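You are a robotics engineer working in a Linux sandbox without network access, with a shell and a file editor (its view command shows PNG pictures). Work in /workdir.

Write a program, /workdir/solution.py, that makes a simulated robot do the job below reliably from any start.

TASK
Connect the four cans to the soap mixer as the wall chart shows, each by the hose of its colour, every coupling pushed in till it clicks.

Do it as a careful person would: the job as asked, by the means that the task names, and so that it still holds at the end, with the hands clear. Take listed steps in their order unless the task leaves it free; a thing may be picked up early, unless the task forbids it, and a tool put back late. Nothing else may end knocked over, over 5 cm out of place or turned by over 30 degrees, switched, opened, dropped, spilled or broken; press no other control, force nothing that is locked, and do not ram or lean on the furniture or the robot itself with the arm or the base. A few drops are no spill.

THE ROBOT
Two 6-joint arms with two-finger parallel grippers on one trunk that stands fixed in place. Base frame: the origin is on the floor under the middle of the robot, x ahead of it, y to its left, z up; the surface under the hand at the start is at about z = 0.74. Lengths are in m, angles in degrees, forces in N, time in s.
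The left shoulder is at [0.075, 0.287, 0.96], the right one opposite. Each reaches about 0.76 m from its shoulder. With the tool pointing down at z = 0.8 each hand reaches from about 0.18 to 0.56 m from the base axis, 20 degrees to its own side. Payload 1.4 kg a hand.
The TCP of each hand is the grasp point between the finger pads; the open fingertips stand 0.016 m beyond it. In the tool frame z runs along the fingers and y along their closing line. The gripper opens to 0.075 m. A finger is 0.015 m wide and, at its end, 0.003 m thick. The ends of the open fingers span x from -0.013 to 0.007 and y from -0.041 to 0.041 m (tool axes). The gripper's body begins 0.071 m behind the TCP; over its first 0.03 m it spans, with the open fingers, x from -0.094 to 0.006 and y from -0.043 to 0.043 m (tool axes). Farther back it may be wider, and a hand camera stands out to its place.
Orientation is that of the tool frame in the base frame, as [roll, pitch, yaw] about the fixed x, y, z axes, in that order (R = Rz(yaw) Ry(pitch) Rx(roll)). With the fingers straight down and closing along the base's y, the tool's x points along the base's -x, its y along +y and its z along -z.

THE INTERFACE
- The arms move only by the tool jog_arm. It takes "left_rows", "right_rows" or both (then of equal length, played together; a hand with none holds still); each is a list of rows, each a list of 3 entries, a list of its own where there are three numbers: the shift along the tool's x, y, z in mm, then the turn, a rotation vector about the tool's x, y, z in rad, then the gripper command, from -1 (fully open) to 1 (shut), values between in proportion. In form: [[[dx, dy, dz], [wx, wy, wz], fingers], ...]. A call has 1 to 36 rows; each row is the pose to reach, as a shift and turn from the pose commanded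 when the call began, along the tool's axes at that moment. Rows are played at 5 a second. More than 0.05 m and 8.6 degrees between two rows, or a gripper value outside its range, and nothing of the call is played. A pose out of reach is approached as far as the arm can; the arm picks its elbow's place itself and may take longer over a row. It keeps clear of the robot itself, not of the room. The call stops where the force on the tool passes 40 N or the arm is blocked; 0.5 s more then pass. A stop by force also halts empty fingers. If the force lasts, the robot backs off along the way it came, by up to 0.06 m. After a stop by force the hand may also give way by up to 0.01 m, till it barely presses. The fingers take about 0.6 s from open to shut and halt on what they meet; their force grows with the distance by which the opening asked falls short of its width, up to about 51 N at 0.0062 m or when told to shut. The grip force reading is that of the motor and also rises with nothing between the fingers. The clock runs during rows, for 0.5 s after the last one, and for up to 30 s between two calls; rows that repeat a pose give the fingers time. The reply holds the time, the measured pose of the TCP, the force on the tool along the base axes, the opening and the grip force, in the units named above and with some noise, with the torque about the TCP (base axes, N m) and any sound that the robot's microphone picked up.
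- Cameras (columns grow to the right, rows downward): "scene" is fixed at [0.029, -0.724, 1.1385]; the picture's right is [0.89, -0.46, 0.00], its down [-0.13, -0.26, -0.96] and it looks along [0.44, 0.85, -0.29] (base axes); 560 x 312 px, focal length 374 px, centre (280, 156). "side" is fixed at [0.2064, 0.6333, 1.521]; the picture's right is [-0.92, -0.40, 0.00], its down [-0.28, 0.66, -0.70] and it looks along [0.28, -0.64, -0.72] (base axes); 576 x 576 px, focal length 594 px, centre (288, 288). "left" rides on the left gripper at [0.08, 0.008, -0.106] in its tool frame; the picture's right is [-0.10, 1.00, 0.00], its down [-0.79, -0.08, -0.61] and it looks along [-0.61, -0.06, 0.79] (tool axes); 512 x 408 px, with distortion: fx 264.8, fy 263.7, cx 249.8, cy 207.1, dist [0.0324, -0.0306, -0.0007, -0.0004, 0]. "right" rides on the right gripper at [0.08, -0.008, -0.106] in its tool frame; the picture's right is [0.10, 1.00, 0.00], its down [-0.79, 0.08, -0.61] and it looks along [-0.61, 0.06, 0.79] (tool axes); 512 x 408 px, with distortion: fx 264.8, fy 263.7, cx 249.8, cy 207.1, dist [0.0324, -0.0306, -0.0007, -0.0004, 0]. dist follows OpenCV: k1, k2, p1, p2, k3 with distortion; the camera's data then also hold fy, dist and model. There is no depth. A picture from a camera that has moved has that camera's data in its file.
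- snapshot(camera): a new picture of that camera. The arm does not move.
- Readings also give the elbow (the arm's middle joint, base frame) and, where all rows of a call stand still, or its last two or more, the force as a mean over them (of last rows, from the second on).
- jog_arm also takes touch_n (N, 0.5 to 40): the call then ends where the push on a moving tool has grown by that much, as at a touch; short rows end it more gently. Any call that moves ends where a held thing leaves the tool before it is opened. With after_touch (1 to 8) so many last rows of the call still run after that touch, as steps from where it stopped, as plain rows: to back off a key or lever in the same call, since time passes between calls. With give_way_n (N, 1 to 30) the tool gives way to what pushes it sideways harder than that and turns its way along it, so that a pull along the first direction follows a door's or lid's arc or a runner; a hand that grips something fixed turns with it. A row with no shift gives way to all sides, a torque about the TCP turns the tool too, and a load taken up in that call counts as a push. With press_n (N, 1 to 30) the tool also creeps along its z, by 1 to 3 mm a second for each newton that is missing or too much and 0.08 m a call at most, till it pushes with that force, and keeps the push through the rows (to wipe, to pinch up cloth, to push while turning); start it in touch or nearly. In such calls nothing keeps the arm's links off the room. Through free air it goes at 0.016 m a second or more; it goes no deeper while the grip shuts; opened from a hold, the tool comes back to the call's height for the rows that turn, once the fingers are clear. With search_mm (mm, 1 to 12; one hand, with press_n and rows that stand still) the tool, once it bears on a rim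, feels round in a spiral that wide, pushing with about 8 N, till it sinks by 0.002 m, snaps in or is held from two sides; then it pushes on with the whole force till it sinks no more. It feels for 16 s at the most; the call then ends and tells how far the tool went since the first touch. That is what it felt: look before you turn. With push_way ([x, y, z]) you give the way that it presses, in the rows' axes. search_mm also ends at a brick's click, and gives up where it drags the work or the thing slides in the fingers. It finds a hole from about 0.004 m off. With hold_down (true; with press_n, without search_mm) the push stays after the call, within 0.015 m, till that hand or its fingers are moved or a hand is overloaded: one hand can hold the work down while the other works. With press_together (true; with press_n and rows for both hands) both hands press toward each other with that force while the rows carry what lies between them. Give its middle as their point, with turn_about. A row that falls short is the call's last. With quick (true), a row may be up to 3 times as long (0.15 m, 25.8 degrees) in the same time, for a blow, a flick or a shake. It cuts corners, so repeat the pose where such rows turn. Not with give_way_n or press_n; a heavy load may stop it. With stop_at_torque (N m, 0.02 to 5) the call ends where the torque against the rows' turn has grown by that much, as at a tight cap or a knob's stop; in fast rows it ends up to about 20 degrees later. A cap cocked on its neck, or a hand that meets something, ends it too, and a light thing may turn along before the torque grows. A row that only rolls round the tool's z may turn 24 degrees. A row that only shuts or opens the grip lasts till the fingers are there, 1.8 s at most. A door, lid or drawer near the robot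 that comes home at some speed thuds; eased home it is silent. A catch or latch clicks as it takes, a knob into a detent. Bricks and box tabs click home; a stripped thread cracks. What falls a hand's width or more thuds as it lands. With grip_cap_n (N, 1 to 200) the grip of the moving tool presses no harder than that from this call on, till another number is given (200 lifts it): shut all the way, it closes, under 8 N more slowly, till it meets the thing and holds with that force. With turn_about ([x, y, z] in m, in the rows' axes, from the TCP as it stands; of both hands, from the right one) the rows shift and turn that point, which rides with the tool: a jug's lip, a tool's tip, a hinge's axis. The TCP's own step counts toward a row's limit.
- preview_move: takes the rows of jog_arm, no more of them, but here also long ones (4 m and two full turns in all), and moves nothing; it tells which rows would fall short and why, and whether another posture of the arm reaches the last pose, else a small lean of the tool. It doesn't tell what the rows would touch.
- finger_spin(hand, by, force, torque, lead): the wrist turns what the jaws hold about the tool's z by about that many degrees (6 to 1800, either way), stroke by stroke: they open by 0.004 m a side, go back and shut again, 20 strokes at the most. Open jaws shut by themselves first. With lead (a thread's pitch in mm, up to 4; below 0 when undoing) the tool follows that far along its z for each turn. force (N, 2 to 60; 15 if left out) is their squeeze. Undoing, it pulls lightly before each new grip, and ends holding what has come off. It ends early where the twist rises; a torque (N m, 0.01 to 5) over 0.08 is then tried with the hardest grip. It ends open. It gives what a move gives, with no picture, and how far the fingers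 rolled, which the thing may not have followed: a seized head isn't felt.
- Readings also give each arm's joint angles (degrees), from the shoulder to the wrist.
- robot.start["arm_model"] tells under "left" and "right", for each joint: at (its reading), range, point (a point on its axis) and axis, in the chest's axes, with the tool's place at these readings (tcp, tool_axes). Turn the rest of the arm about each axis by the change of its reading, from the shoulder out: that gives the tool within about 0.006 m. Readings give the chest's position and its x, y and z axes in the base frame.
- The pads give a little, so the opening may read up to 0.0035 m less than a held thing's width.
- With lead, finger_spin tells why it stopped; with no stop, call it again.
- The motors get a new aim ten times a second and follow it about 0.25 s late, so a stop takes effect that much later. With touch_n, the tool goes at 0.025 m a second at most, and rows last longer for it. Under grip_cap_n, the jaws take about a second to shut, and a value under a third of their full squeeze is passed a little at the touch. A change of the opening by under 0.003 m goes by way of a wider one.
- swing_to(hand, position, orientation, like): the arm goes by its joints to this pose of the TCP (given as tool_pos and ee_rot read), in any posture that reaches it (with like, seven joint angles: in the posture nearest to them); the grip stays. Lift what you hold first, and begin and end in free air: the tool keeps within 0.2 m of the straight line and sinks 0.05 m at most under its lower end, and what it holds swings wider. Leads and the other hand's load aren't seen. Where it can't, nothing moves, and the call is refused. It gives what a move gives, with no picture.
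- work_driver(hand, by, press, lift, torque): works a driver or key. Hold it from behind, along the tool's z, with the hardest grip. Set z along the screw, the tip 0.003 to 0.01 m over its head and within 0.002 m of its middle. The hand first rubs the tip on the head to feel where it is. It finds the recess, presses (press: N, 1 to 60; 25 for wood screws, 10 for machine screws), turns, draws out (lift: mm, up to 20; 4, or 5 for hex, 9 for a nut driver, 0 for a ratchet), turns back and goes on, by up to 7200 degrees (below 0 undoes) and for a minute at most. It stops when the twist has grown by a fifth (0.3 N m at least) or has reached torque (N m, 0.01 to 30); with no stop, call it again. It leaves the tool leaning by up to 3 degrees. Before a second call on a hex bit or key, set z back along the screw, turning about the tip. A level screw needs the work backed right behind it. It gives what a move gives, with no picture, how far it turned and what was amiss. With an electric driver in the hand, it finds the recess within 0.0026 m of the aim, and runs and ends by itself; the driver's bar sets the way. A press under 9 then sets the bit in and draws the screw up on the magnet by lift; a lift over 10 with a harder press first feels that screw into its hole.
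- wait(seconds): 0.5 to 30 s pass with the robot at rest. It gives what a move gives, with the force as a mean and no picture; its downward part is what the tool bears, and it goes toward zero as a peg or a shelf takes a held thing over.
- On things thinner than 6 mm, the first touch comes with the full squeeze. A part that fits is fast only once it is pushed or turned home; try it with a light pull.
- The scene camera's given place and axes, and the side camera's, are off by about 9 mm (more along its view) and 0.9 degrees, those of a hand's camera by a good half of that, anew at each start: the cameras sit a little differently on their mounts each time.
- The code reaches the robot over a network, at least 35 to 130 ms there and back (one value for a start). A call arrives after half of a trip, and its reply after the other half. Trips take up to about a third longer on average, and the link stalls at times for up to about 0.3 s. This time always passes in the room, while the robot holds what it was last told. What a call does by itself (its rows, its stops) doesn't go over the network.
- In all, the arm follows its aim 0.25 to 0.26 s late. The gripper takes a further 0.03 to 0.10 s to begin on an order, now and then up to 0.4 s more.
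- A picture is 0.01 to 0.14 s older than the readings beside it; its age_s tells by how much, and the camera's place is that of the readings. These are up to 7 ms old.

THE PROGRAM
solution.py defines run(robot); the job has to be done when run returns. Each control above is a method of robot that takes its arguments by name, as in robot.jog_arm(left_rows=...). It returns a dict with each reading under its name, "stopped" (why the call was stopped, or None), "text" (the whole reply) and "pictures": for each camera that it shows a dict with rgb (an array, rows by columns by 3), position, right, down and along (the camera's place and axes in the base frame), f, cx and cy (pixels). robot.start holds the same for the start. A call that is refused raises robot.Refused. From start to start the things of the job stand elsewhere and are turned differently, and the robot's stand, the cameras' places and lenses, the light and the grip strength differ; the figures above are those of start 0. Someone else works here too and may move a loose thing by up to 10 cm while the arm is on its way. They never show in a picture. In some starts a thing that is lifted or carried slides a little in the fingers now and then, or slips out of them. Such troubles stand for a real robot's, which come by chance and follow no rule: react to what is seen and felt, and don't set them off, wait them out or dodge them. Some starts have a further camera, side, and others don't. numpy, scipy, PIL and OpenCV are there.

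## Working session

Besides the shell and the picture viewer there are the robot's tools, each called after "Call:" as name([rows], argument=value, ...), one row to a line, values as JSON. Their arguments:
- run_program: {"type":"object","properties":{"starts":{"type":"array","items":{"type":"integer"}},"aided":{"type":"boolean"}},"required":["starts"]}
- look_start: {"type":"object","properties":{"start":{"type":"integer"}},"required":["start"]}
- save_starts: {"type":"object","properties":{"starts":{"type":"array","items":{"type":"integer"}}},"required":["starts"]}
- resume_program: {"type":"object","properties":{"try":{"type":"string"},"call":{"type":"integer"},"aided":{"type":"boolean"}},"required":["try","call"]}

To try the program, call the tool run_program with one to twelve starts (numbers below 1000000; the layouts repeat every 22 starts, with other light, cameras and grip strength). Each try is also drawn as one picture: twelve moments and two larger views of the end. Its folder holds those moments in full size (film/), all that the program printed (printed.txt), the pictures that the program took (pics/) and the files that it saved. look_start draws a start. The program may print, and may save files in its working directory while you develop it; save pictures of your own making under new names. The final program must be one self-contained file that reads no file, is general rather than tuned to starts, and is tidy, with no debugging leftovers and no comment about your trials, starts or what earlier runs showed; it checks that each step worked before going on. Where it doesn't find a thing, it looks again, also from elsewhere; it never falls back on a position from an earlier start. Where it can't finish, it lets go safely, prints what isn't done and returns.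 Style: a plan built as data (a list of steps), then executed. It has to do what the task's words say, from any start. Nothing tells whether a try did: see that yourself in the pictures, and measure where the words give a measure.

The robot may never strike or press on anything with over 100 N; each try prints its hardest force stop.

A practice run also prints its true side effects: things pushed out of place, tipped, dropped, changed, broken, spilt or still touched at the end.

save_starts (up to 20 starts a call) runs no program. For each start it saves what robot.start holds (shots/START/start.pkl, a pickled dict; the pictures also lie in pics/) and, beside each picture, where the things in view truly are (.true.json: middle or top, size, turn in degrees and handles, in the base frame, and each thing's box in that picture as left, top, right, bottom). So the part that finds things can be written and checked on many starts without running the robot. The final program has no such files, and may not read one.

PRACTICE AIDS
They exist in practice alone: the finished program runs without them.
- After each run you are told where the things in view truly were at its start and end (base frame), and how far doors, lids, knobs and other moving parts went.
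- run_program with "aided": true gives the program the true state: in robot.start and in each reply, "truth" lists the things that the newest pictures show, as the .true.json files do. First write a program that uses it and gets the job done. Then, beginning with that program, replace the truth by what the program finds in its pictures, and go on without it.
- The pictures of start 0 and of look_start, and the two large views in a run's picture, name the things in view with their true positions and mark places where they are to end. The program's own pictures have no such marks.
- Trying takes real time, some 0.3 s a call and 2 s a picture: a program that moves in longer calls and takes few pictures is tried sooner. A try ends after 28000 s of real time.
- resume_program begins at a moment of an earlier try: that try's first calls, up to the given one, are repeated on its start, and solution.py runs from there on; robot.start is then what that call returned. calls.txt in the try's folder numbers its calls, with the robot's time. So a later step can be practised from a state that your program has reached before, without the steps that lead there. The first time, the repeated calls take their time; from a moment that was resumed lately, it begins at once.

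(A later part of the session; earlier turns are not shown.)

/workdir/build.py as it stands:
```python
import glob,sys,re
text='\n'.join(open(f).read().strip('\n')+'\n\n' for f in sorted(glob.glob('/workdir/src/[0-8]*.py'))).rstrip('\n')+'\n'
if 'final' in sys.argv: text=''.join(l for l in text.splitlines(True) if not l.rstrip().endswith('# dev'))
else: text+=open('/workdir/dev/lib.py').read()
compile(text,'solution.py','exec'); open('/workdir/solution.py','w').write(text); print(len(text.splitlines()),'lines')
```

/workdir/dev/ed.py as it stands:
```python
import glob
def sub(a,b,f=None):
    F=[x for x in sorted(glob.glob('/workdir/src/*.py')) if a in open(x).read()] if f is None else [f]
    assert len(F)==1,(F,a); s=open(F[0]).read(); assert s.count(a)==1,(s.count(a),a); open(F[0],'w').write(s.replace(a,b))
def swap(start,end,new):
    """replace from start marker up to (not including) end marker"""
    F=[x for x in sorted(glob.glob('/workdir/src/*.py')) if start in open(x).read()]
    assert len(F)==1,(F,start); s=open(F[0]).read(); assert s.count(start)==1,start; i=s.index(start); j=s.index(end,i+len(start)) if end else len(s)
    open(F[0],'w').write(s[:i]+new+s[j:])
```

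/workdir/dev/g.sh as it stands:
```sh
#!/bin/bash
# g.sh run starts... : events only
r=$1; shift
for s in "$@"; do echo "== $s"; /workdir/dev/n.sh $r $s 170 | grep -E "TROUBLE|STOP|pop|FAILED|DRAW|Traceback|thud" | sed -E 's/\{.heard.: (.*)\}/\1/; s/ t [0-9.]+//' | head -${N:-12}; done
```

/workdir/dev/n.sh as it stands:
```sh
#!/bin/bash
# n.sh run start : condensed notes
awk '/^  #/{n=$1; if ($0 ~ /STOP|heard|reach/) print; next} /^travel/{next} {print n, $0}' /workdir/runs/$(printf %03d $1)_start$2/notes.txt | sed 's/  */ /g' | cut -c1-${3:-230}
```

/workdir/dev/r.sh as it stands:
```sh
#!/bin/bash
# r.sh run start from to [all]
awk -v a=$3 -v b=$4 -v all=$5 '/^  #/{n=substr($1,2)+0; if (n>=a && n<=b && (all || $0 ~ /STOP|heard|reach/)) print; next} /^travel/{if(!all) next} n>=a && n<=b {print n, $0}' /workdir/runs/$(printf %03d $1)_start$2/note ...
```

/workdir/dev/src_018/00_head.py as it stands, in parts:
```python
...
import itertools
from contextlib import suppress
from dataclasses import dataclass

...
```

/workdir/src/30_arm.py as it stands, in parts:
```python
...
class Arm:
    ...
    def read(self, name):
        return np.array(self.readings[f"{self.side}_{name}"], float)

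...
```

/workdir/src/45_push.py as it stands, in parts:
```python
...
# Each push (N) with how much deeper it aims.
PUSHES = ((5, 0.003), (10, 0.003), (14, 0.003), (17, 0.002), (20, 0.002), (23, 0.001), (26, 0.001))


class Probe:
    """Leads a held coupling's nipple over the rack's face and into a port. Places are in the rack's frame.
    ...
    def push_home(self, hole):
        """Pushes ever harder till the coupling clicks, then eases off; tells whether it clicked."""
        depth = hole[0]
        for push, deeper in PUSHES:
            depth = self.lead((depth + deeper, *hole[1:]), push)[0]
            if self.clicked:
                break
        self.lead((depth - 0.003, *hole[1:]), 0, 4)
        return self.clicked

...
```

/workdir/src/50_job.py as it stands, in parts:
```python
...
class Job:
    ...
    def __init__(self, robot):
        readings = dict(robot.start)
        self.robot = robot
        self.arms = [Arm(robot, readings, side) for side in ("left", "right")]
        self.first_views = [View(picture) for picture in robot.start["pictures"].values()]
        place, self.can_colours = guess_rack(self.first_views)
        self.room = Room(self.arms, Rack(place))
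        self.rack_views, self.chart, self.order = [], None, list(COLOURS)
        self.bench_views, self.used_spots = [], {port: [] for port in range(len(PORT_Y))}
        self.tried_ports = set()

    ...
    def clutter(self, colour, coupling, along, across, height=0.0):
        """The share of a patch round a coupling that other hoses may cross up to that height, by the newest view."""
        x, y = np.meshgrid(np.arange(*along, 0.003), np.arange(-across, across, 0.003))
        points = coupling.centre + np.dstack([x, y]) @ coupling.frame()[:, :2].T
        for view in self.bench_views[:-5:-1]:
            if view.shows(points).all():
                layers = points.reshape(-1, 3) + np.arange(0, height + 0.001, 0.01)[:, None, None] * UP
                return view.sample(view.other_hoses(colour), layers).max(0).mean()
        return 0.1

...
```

```bash
cd /workdir/dev; dmesg 2>&1 | grep -i -E "oom|killed" | tail -5; python3 plugs.py 20 44 46 47 48 50 53 54 55 | grep -v -E "sweeps [0-4] .*CLICK@(10|14|17|20)"; ./r.sh 20 44 272 318 1 | grep -v "^ #" | cut -c1-150
```

```text
44 #276 yLc mouth -0.1 -2.0 |kept p 2.3/2 0.50 [(7.5,15),(9.0,14),(16.0,29)] p 3.6 dz -0.8 touch 3 sweeps 6 first [2 0 0] 1 the yellow coupling did not click
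44 #421 rRc mouth -0.7 -0.6 |kept p 2.1/1 0.45 [(11.0,34)] p 1.0 dz -0.9 touch 2 sweeps 4 first [0 0 2] 2 CLICK@23
46 #240 yLc mouth 0.9 -1.1 |kept p 2.2/2 0.52 [(5.5,13),(14.5,25)] p 2.9 dz -0.8 touch 2 sweeps 9 first [ 0 2 -0] 2 the yellow coupling did not click
46 #371 rLc mouth 0.3 1.8 |kept p 5.9/6 0.49 [(14.5,29)] p 6.1 dz -0.3 touch 3 sweeps 0 first [4 1 0] 7 CLICK@23
47 #210 gRm mouth 0.5 -0.3 |kept p 2.2/2 0.43 [(12.0,11)] p 1.8 dz -0.6 touch 2 sweeps 19 first [ 1 3 -0] 2 CLICK@14
47 #336 yLm mouth 1.3 0.8 |kept p 2.2/2 0.47 [(7.0,21),(14.0,20)] p 2.6 dz -0.7 touch 2 sweeps 5 first [1 0 2] 2 CLICK@20
47 #390 rLc mouth 1.5 1.2 |kept p 3.9/4 0.40 [(7.0,15),(13.5,17)] p 4.0 dz 0.1 touch 2 sweeps 5 first [1 2 2] 4 CLICK@20
48 #184 gRc mouth -1.0 -0.2 |kept p 2.0/1 0.44 [(6.5,27),(7.5,26),(10.0,50)] p 0.3 dz -1.5 touch 2 sweeps 9 first [0 1 2] 3 CLICK@26
48 #439 rRm mouth -0.8 0.5 |kept p 3.9/2 0.33 [(8.5,56)] p -0.1 dz -3.2 touch 2 sweeps 0 first [ 0 -2 4] 4 CLICK@26
50 #247 yLc mouth 0.7 -1.5 |kept p 2.2/1 0.47 [(7.5,18),(14.5,41)] p 2.1 dz -1.5 touch 2 sweeps 7 first [-0 0 3] 1 CLICK@26
53 #113 yLm mouth -0.7 0.3 |kept p 2.5/3 0.51 [(6.5,27),(11.0,24)] p 2.5 dz -1.2 touch 2 sweeps 2 first [-0 -1 2] 3 CLICK@23
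53 #278 gRm mouth 0.2 0.9 |kept p 2.1/2 0.41 [(13.5,24)] p 2.6 dz -0.5 touch 2 sweeps 5 first [1 2 2] 1 CLICK@23
54 #110 bRm mouth 1.5 -0.5 |kept p 2.3/2 0.44 [(6.5,21),(13.0,28)] p 3.0 dz -0.9 touch 2 sweeps 3 first [0 2 0] 1 CLICK@23
54 #148 gRc mouth -1.0 -0.1 |kept p 1.8/1 0.41 [(11.5,42)] p 0.8 dz -0.5 touch 2 sweeps 4 first [ 0 -2 2] 2 CLICK@23
54 #216 gRm mouth 0.6 0.3 |kept p 2.4/-6 0.45 [] p 2.4 dz 4.6 touch 2 sweeps 20 first [ 1 0 -3] -7 the green coupling did not click
54 #307 yLc mouth 1.1 -0.3 |kept p 2.2/4 0.54 [(7.5,19),(14.5,37)] p 4.4 dz -0.0 touch 2 sweeps 5 first [0 2 2] 1 CLICK@23
55 #128 gRc mouth 0.4 -0.8 |kept p 1.9/1 0.43 [(10.0,15),(15.0,41)] p 1.5 dz -0.4 touch 2 sweeps 2 first [ 1 -2 1] 1 CLICK@23
55 #164 gRm mouth -1.2 0.6 |kept p 1.9/1 0.40 [(13.5,20)] p 1.4 dz -0.5 touch 2 sweeps 4 first [ 1 -2 3] 1 CLICK@23
273 caught 0
273 travel left 2 gap 0.027 of 0.020 [4. 15. 136. -17. 93. 3.]
276 mouth [0. -0.085 -2.037]
276 travel left 2 gap 0.035 of 0.020 [2. 24. 134. -25. 91. 1.]
279 kept err [-2. 5.9 -2.3] dh -0.1 pitch 2.3/2
279 disc 0.50 [(7.5, 15), (9.0, 14), (16.0, 29)]
279 in hand err [-1.9 5.1 -3.7] dh -0.1 pitch 3.6/2 tip change [-0.01 -0.8 -0.778]
283 P 6 aim [-6.3 -0.3 -4.3] at [-0.5 -0.1 1.4] true [0. -1. 3.] 2 
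284 P 6 aim [-0.5 -0.3 -4.3] at [1.6 0.5 -1.2] true [2. 0. 0.] 1 
285 P 6 aim [1.6 -0.3 -4.3] at [1.9 0.4 -1.] true [2. 0. 0.] 1 
286 P 3 aim [1.9 11.9 1.2] at [1.8 3.5 -0.6] true [2. 1. 0.] 0 
287 P 3 aim [1.9 -12.1 0.4] at [0.6 -3.4 -0.5] true [1. -1. 0.] 0 
288 P 5 aim [4.2 0. -0.5] at [1.8 1. -0.6] true [2. -1. -0.] -1 
289 P 10 aim [4.8 0. -0.5] at [4.3 0.4 1.4] true [3. 0. 2.] -1 
290 P 14 aim [7.3 0. -0.5] at [7.1 0.5 2.3] true [6. 0. 2.] -1 
291 P 17 aim [9.1 0. -0.5] at [9.5 -0.3 2.7] true [7. 0. 2.] -1 
292 P 20 aim [11.5 0. -0.5] at [10.7 -0.8 3.] true [8. 0. 1.] -2 
293 P 23 aim [11.7 0. -0.5] at [11.6 0.3 4.] true [8. 0. 1.] -2 
294 P 26 aim [12.6 0. -0.5] at [13. -0.1 3.9] true [9. 0. 1.] -2 
295 P 0 aim [10. 0. -0.5] at [8.2 -0.7 -1.1] true [9. 0. -0.] -1 
296 P 3 aim [1.9 11.9 -0.4] at [4.4 3.8 0.4] true [5. 1. 0.] 0 
297 P 3 aim [1.9 -12.1 -1.2] at [3.3 -2.2 0.2] true [4. 0. -0.] -1 
298 P 5 aim [6.9 0.8 0.3] at [4.8 1.4 0.3] true [5. 0. 1.] -1 
299 P 10 aim [7.8 0.8 0.3] at [7.5 1.4 2.7] true [7. 0. 2.] -2 
300 P 14 aim [10.5 0.8 0.3] at [9.7 1.4 1.6] true [8. 1. 0.] -2 
301 P 17 aim [11.7 0.8 0.3] at [10.4 1.1 2.5] true [8. 1. 0.] -2 
302 P 20 aim [12.4 0.8 0.3] at [11.5 1.1 3.1] true [9. 1. -0.] -3 
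303 P 23 aim [12.5 0.8 0.3] at [12.3 1.4 3.7] true [9. 1. -0.] -3 
304 P 26 aim [13.3 0.8 0.3] at [12.8 1.3 4.] true [9. 1. 0.] -4 
305 P 0 aim [9.8 0.8 0.3] at [7.7 1.5 -0.1] true [9. 1. 0.] -2 
306 P 3 aim [1.9 11.9 -2.] at [5.9 4.3 0.5] true [7. 2. -0.] -1 
307 P 3 aim [1.9 -12.1 -2.8] at [5.4 -2.2 0.3] true [6. 0. -0.] -1 
308 P 5 aim [8.7 1.1 0.4] at [6.1 1.7 0.4] true [6. 0. 0.] -2 
309 P 10 aim [9.1 1.1 0.4] at [8.4 1.4 2.2] true [7. 0. 1.] -2 
310 P 14 aim [11.4 1.1 0.4] at [10.3 1.4 2.2] true [9. 0. -0.] -3 
311 P 17 aim [12.3 1.1 0.4] at [10.8 1.1 2.4] true [9. 0. -0.] -3 
312 P 20 aim [12.8 1.1 0.4] at [11.8 -0.1 3.2] true [9. 0. 1.] -3 
313 P 23 aim [12.8 1.1 0.4] at [12.3 -0.3 3.7] true [9. 0. 0.] -4 
314 P 26 aim [13.3 1.1 0.4] at [13. 0.5 4.] true [9. 0. 0.] -4 
315 P 0 aim [10. 1.1 0.4] at [8.4 2.4 -0.6] true [9. 0. -0.] -3 
316 P -5 aim [8.4 2.4 -0.6] at [7.2 2. -1.1] true [9. 0. 0.] -2 
318 TROUBLE the yellow coupling did not click
318 travel left 2 gap 0.026 of 0.020 [-1. 30. 91. 34. 90. -1.]
```

```bash
cd /workdir/dev; for r in 12 14 15 16 17 18 19; do echo -n "$r: "; python3 plugs.py $r 2>/dev/null | grep -o -E "CLICK@[0-9]+|did not click" | sort | uniq -c | tr -s ' \n' ' '; echo; done; echo -n "20: "; python3 plugs.py 20 44 46 47 48 50 53 54 55 | grep -o -E "CLICK@[0-9]+|did not click" | sort | uniq -c | tr -s ' \n' ' '; echo; ./r.sh 20 44 281 296 1 | cut -c1-150 | paste - - | cut -c1-200;  ./r.sh 20 46 245 275 1 | grep -v "^ #" | cut -c1-100
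```

```text
12:  6 CLICK@14 18 CLICK@17 6 CLICK@20 2 CLICK@23 1 CLICK@26 
14:  11 CLICK@14 21 CLICK@17 8 CLICK@20 6 CLICK@23 2 CLICK@26 
15:  7 CLICK@14 16 CLICK@17 5 CLICK@20 2 CLICK@23 2 CLICK@26 
16:  11 CLICK@14 19 CLICK@17 10 CLICK@20 6 CLICK@23 1 CLICK@26 1 did not click 
17:  1 CLICK@10 1 CLICK@14 5 CLICK@17 1 CLICK@20 2 CLICK@23 2 CLICK@26 12 did not click 
18:  9 CLICK@14 11 CLICK@17 8 CLICK@20 2 CLICK@23 6 did not click 
19:  1 CLICK@10 10 CLICK@14 12 CLICK@17 1 CLICK@20 
20:  7 CLICK@14 22 CLICK@17 20 CLICK@20 9 CLICK@23 3 CLICK@26 3 did not click 
 #281 l 6 [-19.4 1.3 19.7] [0.507, 0.3083, 0.7889] F [-4.0, -0.1, 0.6] w 0.0163 	 #282 l 2 [1.1 0.5 -0.9] [0.5053, 0.3087, 0.7878] F [2.4, 0.0, -0.3] w 0.0163 
 #283 l 3 [-20.4 0.2 1.6] [0.5111, 0.3089, 0.7922] F [-3.7, 0.3, -2.3] w 0.0163 	283 P 6 aim [-6.3 -0.3 -4.3] at [-0.5 -0.1 1.4] true [0. -1. 3.] 2 
 #284 l 3 [-4.1 0.2 4.] [0.5132, 0.3094, 0.7904] F [-6.7, -1.0, -1.3] w 0.0163 	284 P 6 aim [-0.5 -0.3 -4.3] at [1.6 0.5 -1.2] true [2. 0. 0.] 1 
 #285 l 3 [-1.5 0.1 1.5] [0.5135, 0.3094, 0.7907] F [-6.6, -0.6, -1.0] w 0.0163 	285 P 6 aim [1.6 -0.3 -4.3] at [1.9 0.4 -1.] true [2. 0. 0.] 1 
 #286 l 6 [5.9 11.6 -5.4] [0.5133, 0.313, 0.7918] F [1.9, -2.6, -5.7] w 0.0163 	286 P 3 aim [1.9 11.9 1.2] at [1.8 3.5 -0.6] true [2. 1. 0.] 0 
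 #287 l 6 [1.1 -23.4 1.6] [0.5122, 0.3049, 0.7917] F [3.2, 3.9, -5.7] w 0.0163 	287 P 3 aim [1.9 -12.1 0.4] at [0.6 -3.4 -0.5] true [1. -1. 0.] 0 
 #288 l 2 [-8.1 12. 2.3] [0.5134, 0.3097, 0.7923] F [-7.2, -0.3, -3.0] w 0.0163 	288 P 5 aim [4.2 0. -0.5] at [1.8 1. -0.6] true [2. -1. -0.] -1 
 #289 l 2 [-17.6 0.2 1.8] [0.5159, 0.3092, 0.7942] F [-10.0, 0.3, -2.6] w 0.0163 	289 P 10 aim [4.8 0. -0.5] at [4.3 0.4 1.4] true [3. 0. 2.] -1 
 #290 l 2 [-15.4 0.2 3.1] [0.5186, 0.3093, 0.795] F [-5.9, -0.5, -2.9] w 0.0163 	290 P 14 aim [7.3 0. -0.5] at [7.1 0.5 2.3] true [6. 0. 2.] -1 
 #291 l 2 [-11.4 0.2 2.3] [0.521, 0.3086, 0.7956] F [-13.7, -1.2, -5.4] w 0.0163 	291 P 17 aim [9.1 0. -0.5] at [9.5 -0.3 2.7] true [7. 0. 2.] -1 
 #292 l 2 [-11.8 0.2 2.9] [0.5222, 0.3082, 0.7959] F [-13.2, 0.1, -1.9] w 0.0163 	292 P 20 aim [11.5 0. -0.5] at [10.7 -0.8 3.] true [8. 0. 1.] -2 
 #293 l 2 [-10.4 0.1 1.3] [0.5231, 0.3093, 0.7969] F [-16.9, -1.4, -7.2] w 0.0163 	293 P 23 aim [11.7 0. -0.5] at [11.6 0.3 4.] true [8. 0. 1.] -2 
 #294 l 2 [-10.8 0.1 1.9] [0.5245, 0.309, 0.7967] F [-17.8, 0.0, -4.4] w 0.0163 	294 P 26 aim [12.6 0. -0.5] at [13. -0.1 3.9] true [9. 0. 1.] -2 
 #295 l 4 [87.3 -2. -25.9] [0.5198, 0.3083, 0.7912] F [4.4, 0.5, -1.1] w 0.0163 	295 P 0 aim [10. 0. -0.5] at [8.2 -0.7 -1.1] true [9. 0. -0.] -1 
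 #296 l 6 [-4.4 11.5 -5.] [0.516, 0.3133, 0.7923] F [8.1, -2.6, -9.7] w 0.0163 	296 P 3 aim [1.9 11.9 -0.4] at [4.4 3.8 0.4] true [5. 1. 0.] 0 
248 P 6 aim [-6.8 0.9 -3.4] at [-0.5 1.6 3.9] true [0. 2. 3.] 3 
249 P 6 aim [-0.5 0.9 -3.4] at [0. 0.5 0.2] true [0. 2. -0.] 2 
250 P 3 aim [0. 12.9 2.1] at [-0.7 11.5 3.8] true [-1. 10. 3.] 2 
251 P 3 aim [0. -11.1 1.3] at [-0.3 -5.1 1.7] true [0. -3. 1.] 1 
252 P 3 aim [0. 12.9 0.5] at [-1.1 9. 2.1] true [-1. 8. 2.] 2 
253 P 3 aim [0. -11.1 -0.3] at [0.6 -4.1 0.8] true [1. -2. 0.] 1 
254 P 3 aim [0. 12.9 -1.1] at [-0.2 3.6 0.5] true [0. 1. 0.] 1 
255 P 5 aim [3.2 -0.2 0.6] at [3. -1.5 0.9] true [3. -0. 0.] 1 
256 P 10 aim [6. -0.2 0.6] at [7.3 -1.7 2.9] true [6. -0. 1.] 1 
257 P 14 aim [10.3 -0.2 0.6] at [10.1 -1.7 2.9] true [8. -0. 1.] 0 
258 P 17 aim [12.1 -0.2 0.6] at [10.9 -1.8 3.2] true [9. -0. 0.] 0 
259 P 20 aim [12.9 -0.2 0.6] at [12. -1.9 4.] true [9. -0. -0.] -1 
260 P 23 aim [13. -0.2 0.6] at [12.8 -1.8 4.6] true [9. -0. 1.] -1 
261 P 26 aim [13.8 -0.2 0.6] at [14.5 -2.3 5.8] true [11. -0. 0.] -2 
262 P 0 aim [11.5 -0.2 0.6] at [9.8 0.6 1.] true [10. -0. -0.] -1 
263 P 3 aim [0. -11.1 -1.9] at [5.1 -3.6 2.2] true [5. -1. 0.] 1 
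264 P 3 aim [0. 12.9 -2.7] at [2.9 2.9 1.1] true [4. -0. 0.] 0 
265 P 5 aim [7. -0.4 1.7] at [6. -2.2 1.9] true [6. -0. -0.] -1 
266 P 10 aim [9. -0.4 1.7] at [8.8 -1. 3.3] true [8. -0. 1.] -1 
267 P 14 aim [11.8 -0.4 1.7] at [11. -1.7 3.2] true [9. -0. 0.] -2 
268 P 17 aim [13. -0.4 1.7] at [11.5 -2.1 4.1] true [9. -0. 0.] -2 
269 P 20 aim [13.5 -0.4 1.7] at [12. -2.3 4.4] true [9. -0. 0.] -2 
270 P 23 aim [13. -0.4 1.7] at [12.7 -1.8 5.1] true [9. -0. -0.] -3 
271 P 26 aim [13.7 -0.4 1.7] at [13.3 -2.3 5.9] true [9. -0. -0.] -3 
272 P 0 aim [10.3 -0.4 1.7] at [8.3 -0.9 1.5] true [9. -0. 1.] -1 
273 P 3 aim [0. -11.1 -3.5] at [7.2 -3.9 2.1] true [8. -2. 0.] 0 
274 P 3 aim [0. 12.9 -4.3] at [4.1 2.5 1.8] true [5. -0. 0.] 0 
275 P 5 aim [8.6 -0.7 2.] at [6.5 -2.1 2.5] true [6. -1. 0.] -2 
```

```bash
cd /workdir/dev; cat > t_f.py <<'E'
import glob,re,numpy as np,sys
D={};S=[]
for f in sorted(glob.glob('../runs/0*/notes.txt')):
    if int(f[8:11])<int(sys.argv[1]): continue
    L=open(f).read().split('\n'); prev=None
    for i,l in enumerate(L):
        m=re.match(r'\s+P (\d+) ',l)
        if m:
            F=np.array(eval(re.search(r'F (\[.*?\])',L[i-1])[1])); n=np.linalg.norm(F); D.setdefault((int(m[1]),'CLICK' in l),[]).append(n)
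            if int(m[1])>=20: S.append((prev,n))
            prev=n
for k in sorted(D): print(k,len(D[k]),np.round(np.percentile(D[k],[0,10,50,90,99,100]),1))
S=np.array(S); print(np.percentile(S[:,1]-S[:,0],[1,10,50,90,99,100]),np.corrcoef(S.T)[0,1])
E
python3 t_f.py 12; cat cans.py; python3 cans.py 20 44 | tail -5;  ./r.sh 20 54 205 232 1 | grep -v "^ #" | cut -c1-100; python3 show.py 20 -c 54: 208-219
```

```text
(0, False) 55 [ 1.4  2.6  4.8 12.1 21.1 27.5]
(0, True) 333 [ 0.6  2.2  4.2  9.3 15.3 23.9]
(3, False) 683 [ 0.8  4.2  7.4 13.4 20.6 29.8]
(5, False) 355 [ 1.   3.9  8.6 14.5 19.5 24.5]
(6, False) 881 [ 0.3  3.4  8.  13.2 17.6 21.7]
(10, False) 352 [ 2.3  6.9 11.4 17.7 23.5 29.9]
(10, True) 3 [14.3 14.9 17.5 20.3 20.9 21. ]
(14, False) 269 [ 3.9  9.6 15.  20.1 28.3 32.8]
(14, True) 71 [ 8.4 10.6 15.4 21.2 29.9 30.3]
(17, False) 137 [ 5.8  9.8 16.5 22.6 27.5 28.8]
(17, True) 127 [ 7.9 11.  15.9 20.4 23.8 23.9]
(20, False) 77 [ 7.9 11.8 17.  26.6 31.6 32.4]
(20, True) 60 [ 8.  13.3 17.5 22.8 25.7 25.9]
(23, False) 48 [11.7 13.2 19.1 28.5 32.5 32.9]
(23, True) 29 [ 8.5 11.6 15.6 20.3 21.2 21.3]
(26, False) 36 [13.1 17.9 25.2 31.2 34.7 34.9]
(26, True) 12 [13.2 15.5 19.7 24.1 28.4 29. ]
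[-10.60978065  -4.19219108   1.48148311   7.93300838  13.9478091
  23.22076335] 0.5331414282820713
from t_re import *
L,X=load_run(int(sys.argv[1]),int(sys.argv[2])); last={}
for i,(n,kw,o) in enumerate(L):
    for t in things(o):
        if 'can' in t['name'] or 'mixer' in t['name']:
            c=np.array(t['centre'])
            if t['name'] not in last: last[t['name']]=c
            elif np.linalg.norm(c-last[t['name']])>.0035: print(i,t['name'],c,t['yaw'],t['tilt']); last[t['name']]=c
205 hover err [0.7 1. -3.3] dh -24.6 pitch -0.6/-11 q 0.57
207 hover err [1.2 2.9 -3.3] dh -25.6 pitch -1.1/-11 q 0.55
211 gripped 0.0166 off plan [-0.734 -0.329 -1.487]
213 caught 0
213 travel right 2 gap 0.030 of 0.020 [37. 26. 120. -7. 117. 27.]
216 mouth [0. 0.642 0.302]
216 travel right 2 gap 0.027 of 0.020 [38. 35. 115. -11. 117. 27.]
219 kept err [-1.4 -0.6 -3.4] dh -14.3 pitch 2.4/-6
219 disc 0.45 []
219 in hand err [-1.4 0.2 1.2] dh -14.3 pitch 2.4/-6 tip change [-0. 0.8 4.6]
222 P 6 aim [-5.3 0.2 -0.3] at [1. -0.6 3.9] true [0. 0. -4.] -6 
223 P 6 aim [1. 0.2 -0.3] at [1.5 -1.1 2.4] true [1. 0. -3.] -7 
224 P 3 aim [1.5 12.6 3.5] at [-0.7 5.5 1.4] true [0. 3. -6.] -8 
225 P 3 aim [1.5 -11.4 2.7] at [0.5 -11. 0.6] true [0. -11. -6.] -7 
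226 P 3 aim [1.5 12.6 1.9] at [-0.7 8. -1.2] true [0. 6. -8.] -8 
227 P 3 aim [1.5 -11.4 1.1] at [0.4 -10.3 -2.5] true [0. -10. -9.] -7 
228 P 3 aim [1.5 12.6 0.3] at [-0.8 8.9 -2.] true [0. 7. -9.] -8 
229 P 3 aim [1.5 -11.4 -0.5] at [0.7 -10.3 -3.] true [0. -10. -10.] -7 
230 P 3 aim [1.5 12.6 -1.3] at [-0.8 8.1 -3.8] true [0. 6. -11.] -8 
231 P 3 aim [1.5 -11.4 -2.1] at [0.4 -10.8 -4.2] true [0. -10. -11.] -7 
232 P 3 aim [1.5 12.6 -2.9] at [-0.8 8.5 -5.3] true [0. 7. -12.] -8 
```

View /workdir/view/a.png

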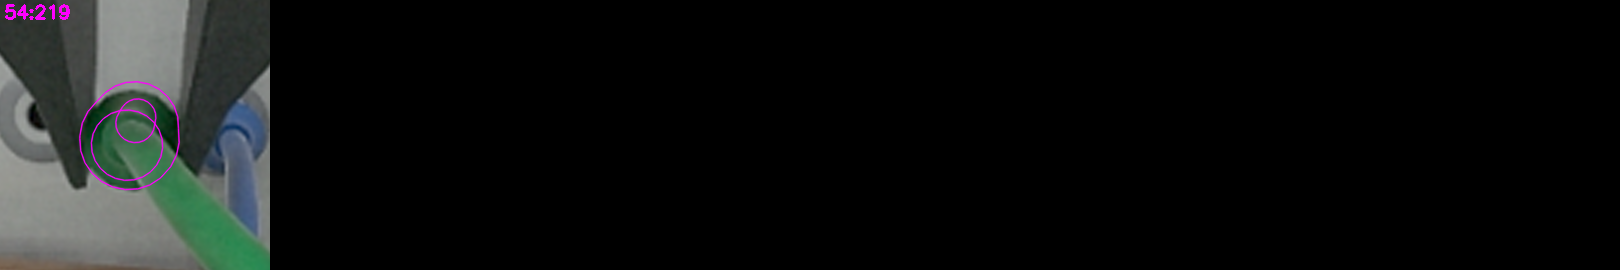

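```bash
cd /workdir/dev; cat > e3.py <<'E'
from ed import *
sub('''PUSHES = ((5, 0.003), (10, 0.003), (14, 0.003), (17, 0.002), (20, 0.002), (23, 0.001), (26, 0.001))
''','''PUSHES = ((5, 0.003), (10, 0.003), (14, 0.003), (17, 0.002), (20, 0.002),
          (23, 0.001), (26, 0.001), (29, 0.001), (32, 0.001))
MOST_FORCE = 28  # no harder push follows a force reading over this (N)
''')
sub('''            if self.clicked:
                break
''','''            if self.clicked or np.linalg.norm(self.arm.read("wrist_force")) > MOST_FORCE:
                break
''')
sub('''self.bench_views, self.used_spots = [], {''','''self.bench_views, self.used_spots = deque(maxlen=4), {''')
sub('self.bench_views[:-5:-1]','reversed(self.bench_views)')
sub('from contextlib import suppress\n','from collections import deque\nfrom contextlib import suppress\n')
E
python3 e3.py; cd ..; python3 build.py; rm -rf runs/020_start45 runs/020_start49 runs/020_start51
```

```text
1700 lines
```

Call:
run_program(starts=[45,49,51,56,57,58,59], aided=true)

```text
start 45: the program ran to its end; ended at 615 s after 407 calls; force stops 0; side effects: none; picture: runs/021_start45/film.png
truly, at the start (base frame, m): yellow hose middle [0.299, 0.112, 0.744]; yellow coupling middle [0.297, 0.369, 0.749], turned 1.0 degrees; yellow coupling middle [0.301, -0.144, 0.749], turned -179.0 degrees; blue hose middle [0.415, 0.127, 0.745]; blue coupling middle [0.438, 0.382, 0.749], turned -5.0 degrees; blue coupling middle [0.406, -0.128, 0.749], turned 177.0 degrees; red hose middle [0.224, 0.184, 0.744]; red coupling middle [0.225, 0.44, 0.749], turned 0.0 degrees; red coupling middle [0.224, -0.073, 0.749], turned 180.0 degrees; green hose middle [0.417, 0.22, 0.744]; green coupling middle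 [0.388, 0.472, 0.749], turned -1.0 degrees; green coupling middle [0.445, -0.033, 0.749], turned -175.0 degrees; yoke middle [0.395, -0.315, 0.755], turned -90.0 degrees; mould side middle [0.405, -0.365, 0.768], turned 180.0 degrees; mould side middle [0.405, -0.415, 0.768], turned 0.0 degrees; scent can middle [0.537, -0.17, 0.83], turned -90.0 degrees
truly, at the end (base frame, m): yellow hose middle [0.368, 0.324, 0.766]; yellow coupling middle [0.482, 0.46, 0.795], turned -90.0 degrees; yellow coupling middle [0.482, 0.17, 0.795], turned -91.0 degrees; blue hose middle [0.363, 0.208, 0.764]; blue coupling middle [0.48, 0.33, 0.795], turned -90.0 degrees; blue coupling middle [0.482, 0.07, 0.795], turned -91.0 degrees; red hose middle [0.363, 0.097, 0.767]; red coupling middle [0.482, 0.219, 0.795], turned -88.0 degrees; red coupling middle [0.482, -0.039, 0.795], turned -91.0 degrees; green hose middle [0.369, -0.018, 0.763]; green coupling middle [0.482, 0.12, 0.795], turned -90.0 degrees; green coupling middle [0.482, -0.17, 0.794], turned -91.0 degrees; mould side middle [0.405, -0.415, 0.768], turned 0.0 degrees; mould side middle [0.405, -0.365, 0.768], turned 180.0 degrees; yoke middle [0.26, -0.62, 0.755], turned 0.0 degrees; yoke middle [0.395, -0.315, 0.755], turned -90.0 degrees
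calls 408 snaps 8 troubles 0 pops 0 lays 2 cpu 31

start 49: the program ran to its end; ended at 550 s after 375 calls; force stops 0; side effects: none; picture: runs/021_start49/film.png
truly, at the start (base frame, m): yellow hose middle [0.306, 0.053, 0.744]; yellow coupling middle [0.301, 0.31, 0.749], turned 1.0 degrees; yellow coupling middle [0.312, -0.203, 0.749], turned -179.0 degrees; blue hose middle [0.41, 0.01, 0.744]; blue coupling middle [0.404, 0.267, 0.749], turned 1.0 degrees; blue coupling middle [0.416, -0.246, 0.749], turned -179.0 degrees; red hose middle [0.258, -0.023, 0.744]; red coupling middle [0.258, 0.234, 0.749], turned 0.0 degrees; red coupling middle [0.259, -0.279, 0.749], turned -180.0 degrees; green hose middle [0.373, 0.139, 0.744]; green coupling middle [0.384, 0.395, 0.749], turned -2.0 degrees; green coupling middle [0.362, -0.118, 0.749], turned 178.0 degrees; scent can middle [0.537, -0.27, 0.83], turned -90.0 degrees; yoke middle [0.395, -0.415, 0.755], turned -90.0 degrees; mould side middle [0.405, -0.465, 0.768], turned 180.0 degrees; colour can middle [0.537, -0.14, 0.83], turned -90.0 degrees
truly, at the end (base frame, m): yellow hose middle [0.368, 0.221, 0.765]; yellow coupling middle [0.482, 0.359, 0.794], turned -90.0 degrees; yellow coupling middle [0.482, 0.07, 0.795], turned -90.0 degrees; blue hose middle [0.364, 0.107, 0.764]; blue coupling middle [0.482, 0.23, 0.794], turned -89.0 degrees; blue coupling middle [0.482, -0.03, 0.795], turned -90.0 degrees; red hose middle [0.363, -0.003, 0.767]; red coupling middle [0.482, 0.12, 0.795], turned -89.0 degrees; red coupling middle [0.482, -0.139, 0.795], turned -90.0 degrees; green hose middle [0.37, -0.12, 0.764]; green coupling middle [0.482, 0.02, 0.795],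 turned -90.0 degrees; green coupling middle [0.482, -0.27, 0.795], turned -90.0 degrees; filling spout middle [0.33, 0.627, 0.793], turned -90.0 degrees; mould side middle [0.405, -0.465, 0.768], turned 180.0 degrees; mould side middle [0.405, -0.515, 0.768], turned 0.0 degrees; yoke middle [0.395, -0.415, 0.755], turned -90.0 degrees
calls 376 snaps 8 troubles 0 pops 0 lays 1 cpu 30

start 51: the program ran to its end; ended at 624 s after 411 calls; force stops 0; side effects: none; picture: runs/021_start51/film.png
truly, at the start (base frame, m): yellow hose middle [0.384, 0.138, 0.744]; yellow coupling middle [0.433, 0.389, 0.749], turned -5.0 degrees; yellow coupling middle [0.341, -0.115, 0.749], turned 170.0 degrees; blue hose middle [0.454, -0.037, 0.744]; blue coupling middle [0.497, 0.216, 0.749], turned -10.0 degrees; blue coupling middle [0.412, -0.29, 0.749], turned 170.0 degrees; red hose middle [0.295, 0.006, 0.744]; red coupling middle [0.294, 0.263, 0.749], turned 0.0 degrees; red coupling middle [0.297, -0.25, 0.749], turned -180.0 degrees; green hose middle [0.402, 0.172, 0.745]; green coupling middle [0.387, 0.423, 0.749], turned -7.0 degrees; green coupling middle [0.405, -0.077, 0.749], turned 166.0 degrees; water can middle [0.587, 0.23, 0.83], turned -90.0 degrees; soap mixer middle [0.587, 0.045, 0.826], turned -90.0 degrees; colour can middle [0.588, -0.14, 0.83], turned -90.0 degrees; soap base can middle [0.587, 0.36, 0.83], turned -90.0 degrees
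truly, at the end (base frame, m): yellow hose middle [0.417, 0.221, 0.765]; yellow coupling middle [0.531, 0.36, 0.794], turned -90.0 degrees; yellow coupling middle [0.531, 0.07, 0.794], turned -90.0 degrees; blue hose middle [0.42, 0.111, 0.763]; blue coupling middle [0.531, 0.231, 0.794], turned -90.0 degrees; blue coupling middle [0.532, -0.03, 0.795], turned -89.0 degrees; red hose middle [0.413, -0.001, 0.766]; red coupling middle [0.532, 0.12, 0.795], turned -90.0 degrees; red coupling middle [0.532, -0.139, 0.795], turned -91.0 degrees; green hose middle [0.418, -0.12, 0.764]; green coupling middle [0.532, 0.02, 0.794], turned -91.0 degrees; green coupling middle [0.532, -0.27, 0.795], turned -90.0 degrees; filling spout middle [0.38, 0.627, 0.793], turned -90.0 degrees; mould side middle [0.455, -0.465, 0.768], turned -180.0 degrees; filling spout middle [0.38, 0.675, 0.793], turned -90.0 degrees; mould side middle [0.455, -0.515, 0.768], turned 0.0 degrees
calls 412 snaps 8 troubles 0 pops 0 lays 2 cpu 33

start 56: the program ran to its end; ended at 610 s after 388 calls; force stops 0; side effects: none; picture: runs/021_start56/film.png
truly, at the start (base frame, m): yellow hose middle [0.305, 0.188, 0.744]; yellow coupling middle [0.3, 0.444, 0.749], turned 1.0 degrees; yellow coupling middle [0.31, -0.069, 0.749], turned -179.0 degrees; blue hose middle [0.428, 0.237, 0.744]; blue coupling middle [0.427, 0.493, 0.749], turned 0.0 degrees; blue coupling middle [0.428, -0.02, 0.749], turned -180.0 degrees; red hose middle [0.253, 0.178, 0.744]; red coupling middle [0.233, 0.434, 0.749], turned 4.0 degrees; red coupling middle [0.273, -0.078, 0.749], turned -175.0 degrees; green hose middle [0.358, 0.221, 0.744]; green coupling middle [0.341, 0.477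, 0.749], turned 4.0 degrees; green coupling middle [0.375, -0.035, 0.749], turned -176.0 degrees; yoke middle [0.395, -0.315, 0.755], turned -90.0 degrees; mould side middle [0.405, -0.365, 0.768], turned 180.0 degrees; mould side middle [0.405, -0.415, 0.768], turned 0.0 degrees; scent can middle [0.537, -0.17, 0.83], turned -90.0 degrees
truly, at the end (base frame, m): yellow hose middle [0.368, 0.321, 0.766]; yellow coupling middle [0.482, 0.46, 0.795], turned -90.0 degrees; yellow coupling middle [0.482, 0.17, 0.794], turned -90.0 degrees; blue hose middle [0.365, 0.209, 0.764]; blue coupling middle [0.482, 0.33, 0.794], turned -90.0 degrees; blue coupling middle [0.482, 0.07, 0.795], turned -90.0 degrees; red hose middle [0.363, 0.098, 0.767]; red coupling middle [0.482, 0.219, 0.795], turned -88.0 degrees; red coupling middle [0.482, -0.04, 0.795], turned -90.0 degrees; green hose middle [0.369, -0.02, 0.763]; green coupling middle [0.482, 0.12, 0.795], turned -90.0 degrees; green coupling middle [0.482, -0.17, 0.794], turned -90.0 degrees; mould side middle [0.405, -0.415, 0.768], turned 0.0 degrees; mould side middle [0.405, -0.365, 0.768], turned 180.0 degrees; yoke middle [0.395, -0.315, 0.755], turned -90.0 degrees; soap base can middle [0.538, 0.46, 0.83], turned -90.0 degrees
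calls 389 snaps 8 troubles 0 pops 0 lays 1 cpu 32

start 57: the program ran to its end; ended at 586 s after 403 calls; force stops 0; side effects: none; picture: runs/021_start57/film.png
truly, at the start (base frame, m): yellow hose middle [0.291, -0.037, 0.744]; yellow coupling middle [0.269, 0.215, 0.749], turned -3.0 degrees; yellow coupling middle [0.296, -0.289, 0.749], turned 176.0 degrees; blue hose middle [0.425, 0.075, 0.744]; blue coupling middle [0.427, 0.331, 0.749], turned -3.0 degrees; blue coupling middle [0.423, -0.182, 0.749], turned 179.0 degrees; red hose middle [0.289, 0.072, 0.745]; red coupling middle [0.337, 0.324, 0.749], turned -7.0 degrees; red coupling middle [0.248, -0.181, 0.749], turned 180.0 degrees; green hose middle [0.393, -0.008, 0.746]; green coupling middle [0.452, 0.242, 0.749], turned -10.0 degrees; green coupling middle [0.344, -0.26, 0.749], turned 171.0 degrees; water can middle [0.538, 0.18, 0.83], turned -90.0 degrees; colour can middle [0.537, -0.19, 0.83], turned -90.0 degrees; soap mixer middle [0.538, -0.005, 0.826], turned -90.0 degrees; soap base can middle [0.537, 0.31, 0.83], turned -90.0 degrees
truly, at the end (base frame, m): yellow hose middle [0.368, 0.171, 0.767]; yellow coupling middle [0.482, 0.31, 0.795], turned -90.0 degrees; yellow coupling middle [0.482, 0.02, 0.795], turned -91.0 degrees; blue hose middle [0.366, 0.06, 0.764]; blue coupling middle [0.482, 0.18, 0.795], turned -90.0 degrees; blue coupling middle [0.482, -0.08, 0.795], turned -91.0 degrees; red hose middle [0.363, -0.052, 0.765]; red coupling middle [0.482, 0.07, 0.795], turned -89.0 degrees; red coupling middle [0.482, -0.189, 0.794], turned -91.0 degrees; green hose middle [0.37, -0.168, 0.764]; green coupling middle [0.482, -0.03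, 0.795], turned -90.0 degrees; green coupling middle [0.482, -0.32, 0.795], turned -90.0 degrees; filling spout middle [0.33, 0.577, 0.793], turned -90.0 degrees; mould side middle [0.405, -0.515, 0.768], turned 180.0 degrees; yoke middle [0.395, -0.465, 0.755], turned -90.0 degrees; valve cap middle [0.255, 0.62, 0.75], turned -90.0 degrees
calls 404 snaps 8 troubles 0 pops 0 lays 3 cpu 33

start 58: the program ran to its end; ended at 699 s after 459 calls; force stops 0; side effects: none; picture: runs/021_start58/film.png
truly, at the start (base frame, m): yellow hose middle [0.389, 0.079, 0.744]; yellow coupling middle [0.336, 0.33, 0.749], turned 12.0 degrees; yellow coupling middle [0.453, -0.169, 0.749], turned -159.0 degrees; blue hose middle [0.425, -0.012, 0.744]; blue coupling middle [0.416, 0.245, 0.749], turned 2.0 degrees; blue coupling middle [0.432, -0.268, 0.749], turned -177.0 degrees; red hose middle [0.247, -0.086, 0.744]; red coupling middle [0.238, 0.171, 0.749], turned 2.0 degrees; red coupling middle [0.255, -0.342, 0.749], turned -178.0 degrees; green hose middle [0.339, -0.037, 0.744]; green coupling middle [0.341, 0.22, 0.749], turned 0.0 degrees; green coupling middle [0.338, -0.293, 0.749], turned 180.0 degrees; colour can middle [0.537, -0.19, 0.83], turned -90.0 degrees; soap mixer middle [0.538, -0.005, 0.826], turned -90.0 degrees; water can middle [0.537, 0.18, 0.83], turned -90.0 degrees; scent can middle [0.537, -0.32, 0.83], turned -90.0 degrees
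truly, at the end (base frame, m): yellow hose middle [0.367, 0.174, 0.764]; yellow coupling middle [0.48, 0.31, 0.794], turned -90.0 degrees; yellow coupling middle [0.482, 0.021, 0.795], turned -91.0 degrees; blue hose middle [0.367, 0.051, 0.762]; blue coupling middle [0.482, 0.179, 0.794], turned -90.0 degrees; blue coupling middle [0.482, -0.08, 0.795], turned -90.0 degrees; red hose middle [0.362, -0.054, 0.766]; red coupling middle [0.482, 0.07, 0.794], turned -89.0 degrees; red coupling middle [0.482, -0.19, 0.794], turned -90.0 degrees; green hose middle [0.369, -0.169, 0.764]; green coupling middle [0.482, -0.03, 0.794], turned -90.0 degrees; green coupling middle [0.481, -0.32, 0.794], turned -90.0 degrees; mould side middle [0.405, -0.515, 0.768], turned 180.0 degrees; yoke middle [0.395, -0.465, 0.755], turned -90.0 degrees; mould side middle [0.405, -0.565, 0.768], turned 0.0 degrees; filler column middle [0.33, 0.723, 0.831], turned -90.0 degrees
calls 460 snaps 8 troubles 0 pops 0 lays 2 cpu 36

start 59: the program ran to its end; ended at 774 s after 507 calls; force stops 0; side effects: none; picture: runs/021_start59/film.png
truly, at the start (base frame, m): yellow hose middle [0.376, -0.143, 0.744]; yellow coupling middle [0.355, 0.113, 0.749], turned 11.0 degrees; yellow coupling middle [0.386, -0.399, 0.749], turned -178.0 degrees; blue hose middle [0.456, 0.003, 0.745]; blue coupling middle [0.453, 0.257, 0.749], turned 4.0 degrees; blue coupling middle [0.416, -0.247, 0.749], turned 172.0 degrees; red hose middle [0.258, -0.051, 0.744]; red coupling middle [0.243, 0.206, 0.749], turned 4.0 degrees; red coupling middle [0.274, -0.307, 0.749], turned -176.0 degrees; green hose middle [0.418, -0.111, 0.744]; green coupling middle [0.381, 0.143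, 0.749], turned 9.0 degrees; green coupling middle [0.432, -0.365, 0.749], turned -180.0 degrees; soap base can middle [0.537, 0.26, 0.83], turned -90.0 degrees; filling spout middle [0.33, 0.527, 0.793], turned -90.0 degrees; colour can middle [0.538, -0.24, 0.83], turned -90.0 degrees; soap mixer middle [0.538, -0.055, 0.826], turned -90.0 degrees
truly, at the end (base frame, m): yellow hose middle [0.368, 0.122, 0.764]; yellow coupling middle [0.482, 0.26, 0.794], turned -90.0 degrees; yellow coupling middle [0.482, -0.029, 0.794], turned -90.0 degrees; blue hose middle [0.364, 0.009, 0.765]; blue coupling middle [0.482, 0.13, 0.795], turned -89.0 degrees; blue coupling middle [0.482, -0.129, 0.795], turned -92.0 degrees; red hose middle [0.363, -0.103, 0.767]; red coupling middle [0.481, 0.02, 0.795], turned -89.0 degrees; red coupling middle [0.482, -0.24, 0.795], turned -90.0 degrees; green hose middle [0.369, -0.218, 0.764]; green coupling middle [0.481, -0.08, 0.795], turned -90.0 degrees; green coupling middle [0.482, -0.369, 0.795], turned -91.0 degrees; filling spout middle [0.33, 0.527, 0.793], turned -90.0 degrees; filling spout middle [0.33, 0.575, 0.793], turned -90.0 degrees; filling spout middle [0.33, 0.623, 0.793], turned -90.0 degrees; valve cap middle [0.255, 0.57, 0.75], turned -90.0 degrees
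calls 508 snaps 8 troubles 1 pops 0 lays 4 cpu 39
```

```bash
cd /workdir/dev; ./g.sh 21 45 49 51 56 57 58 59 | grep -v "DRAW True"; python3 plugs.py 21 | grep -o -E "CLICK@[0-9]+|did not click" | sort | uniq -c | tr -s ' \n' ' '; echo; python3 plugs.py 21 | grep -v -E "sweeps [0-6] .*CLICK@(10|14|17|20|23)"; for s in 45 49 51 56 57 58 59; do python3 cans.py 21 $s; done; grep -h "seat err" ../runs/02[01]*/notes.txt | sed 's/.* q //' | sort | head -8; grep -h "chart \[" ../runs/02[01]*/notes.txt | head -20
```

```text
== 45
== 49
== 51
== 56
== 57
== 58
#190 DRAW False [-0.093 -0.061 0.009] [0.005 0.08 0. ]
== 59
#109 NO DRAW
#331 TROUBLE another hose hangs on the yellow coupling
 1 CLICK@10 12 CLICK@14 23 CLICK@17 11 CLICK@20 6 CLICK@23 1 CLICK@26 2 CLICK@29 
45 #70 bLc mouth -1.8 -1.0 |kept p 2.3/2 0.47 [(8.5,45)] p 1.2 dz -0.1 touch 2 sweeps 5 first [-0 1 1] 3 CLICK@26
49 #224 yLc mouth -1.3 0.4 |kept p 2.0/1 0.47 [(10.5,18)] p 1.0 dz -0.2 touch 2 sweeps 7 first [-0 -0 1] 3 CLICK@29
51 #170 gRc mouth -1.3 0.7 |kept p 2.0/1 0.40 [(10.0,43)] p -0.1 dz -1.1 touch 2 sweeps 2 first [ 2 -0 1] 2 CLICK@29
0.54 [ 8.74  -0.651  0.751]
0.55 [3.59  0.698 0.292]
0.56 [5.134 0.731 0.461]
0.57 [5.43  0.226 0.309]
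0.58 [1.949 0.876 0.327]
0.58 [2.974 1.663 0.193]
0.58 [4.646 1.26  0.206]
0.58 [6.119 0.09  0.286]
chart [[78, 96, 83, 90], [76, 93, 87, 98], [97, 77, 70, 76], [70, 84, 99, 85]]
chart [[78, 93, 80, 85], [79, 90, 84, 93], [96, 75, 68, 75], [72, 81, 97, 84]]
chart [[78, 94, 82, 90], [77, 89, 88, 97], [95, 75, 72, 77], [70, 79, 96, 84]]
chart [[79, 96, 81, 87], [77, 92, 87, 97], [97, 75, 68, 77], [71, 83, 98, 83]]
chart [[80, 97, 82, 91], [79, 93, 85, 97], [97, 75, 70, 78], [73, 83, 96, 84]]
chart [[78, 95, 81, 90], [78, 91, 86, 96], [96, 78, 74, 80], [72, 81, 96, 83]]
chart [[79, 98, 82, 93], [77, 92, 85, 96], [97, 77, 70, 76], [70, 83, 98, 85]]
chart [[78, 97, 83, 91], [80, 92, 87, 98], [97, 78, 71, 79], [70, 81, 97, 86]]
chart [[78, 97, 84, 92], [78, 92, 88, 98], [98, 77, 71, 79], [73, 83, 98, 86]]
chart [[79, 97, 80, 92], [80, 90, 85, 97], [96, 75, 68, 75], [70, 82, 97, 85]]
chart [[78, 98, 84, 90], [81, 93, 86, 96], [98, 78, 69, 75], [72, 84, 98, 85]]
chart [[80, 96, 83, 91], [83, 92, 83, 97], [97, 78, 68, 74], [74, 82, 98, 85]]
chart [[74, 94, 81, 87], [78, 92, 86, 97], [98, 78, 71, 78], [69, 80, 96, 82]]
chart [[77, 97, 84, 92], [81, 91, 87, 98], [97, 76, 71, 77], [71, 82, 98, 84]]
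chart [[78, 98, 82, 90], [80, 92, 86, 98], [97, 79, 71, 79], [70, 82, 96, 85]]
```

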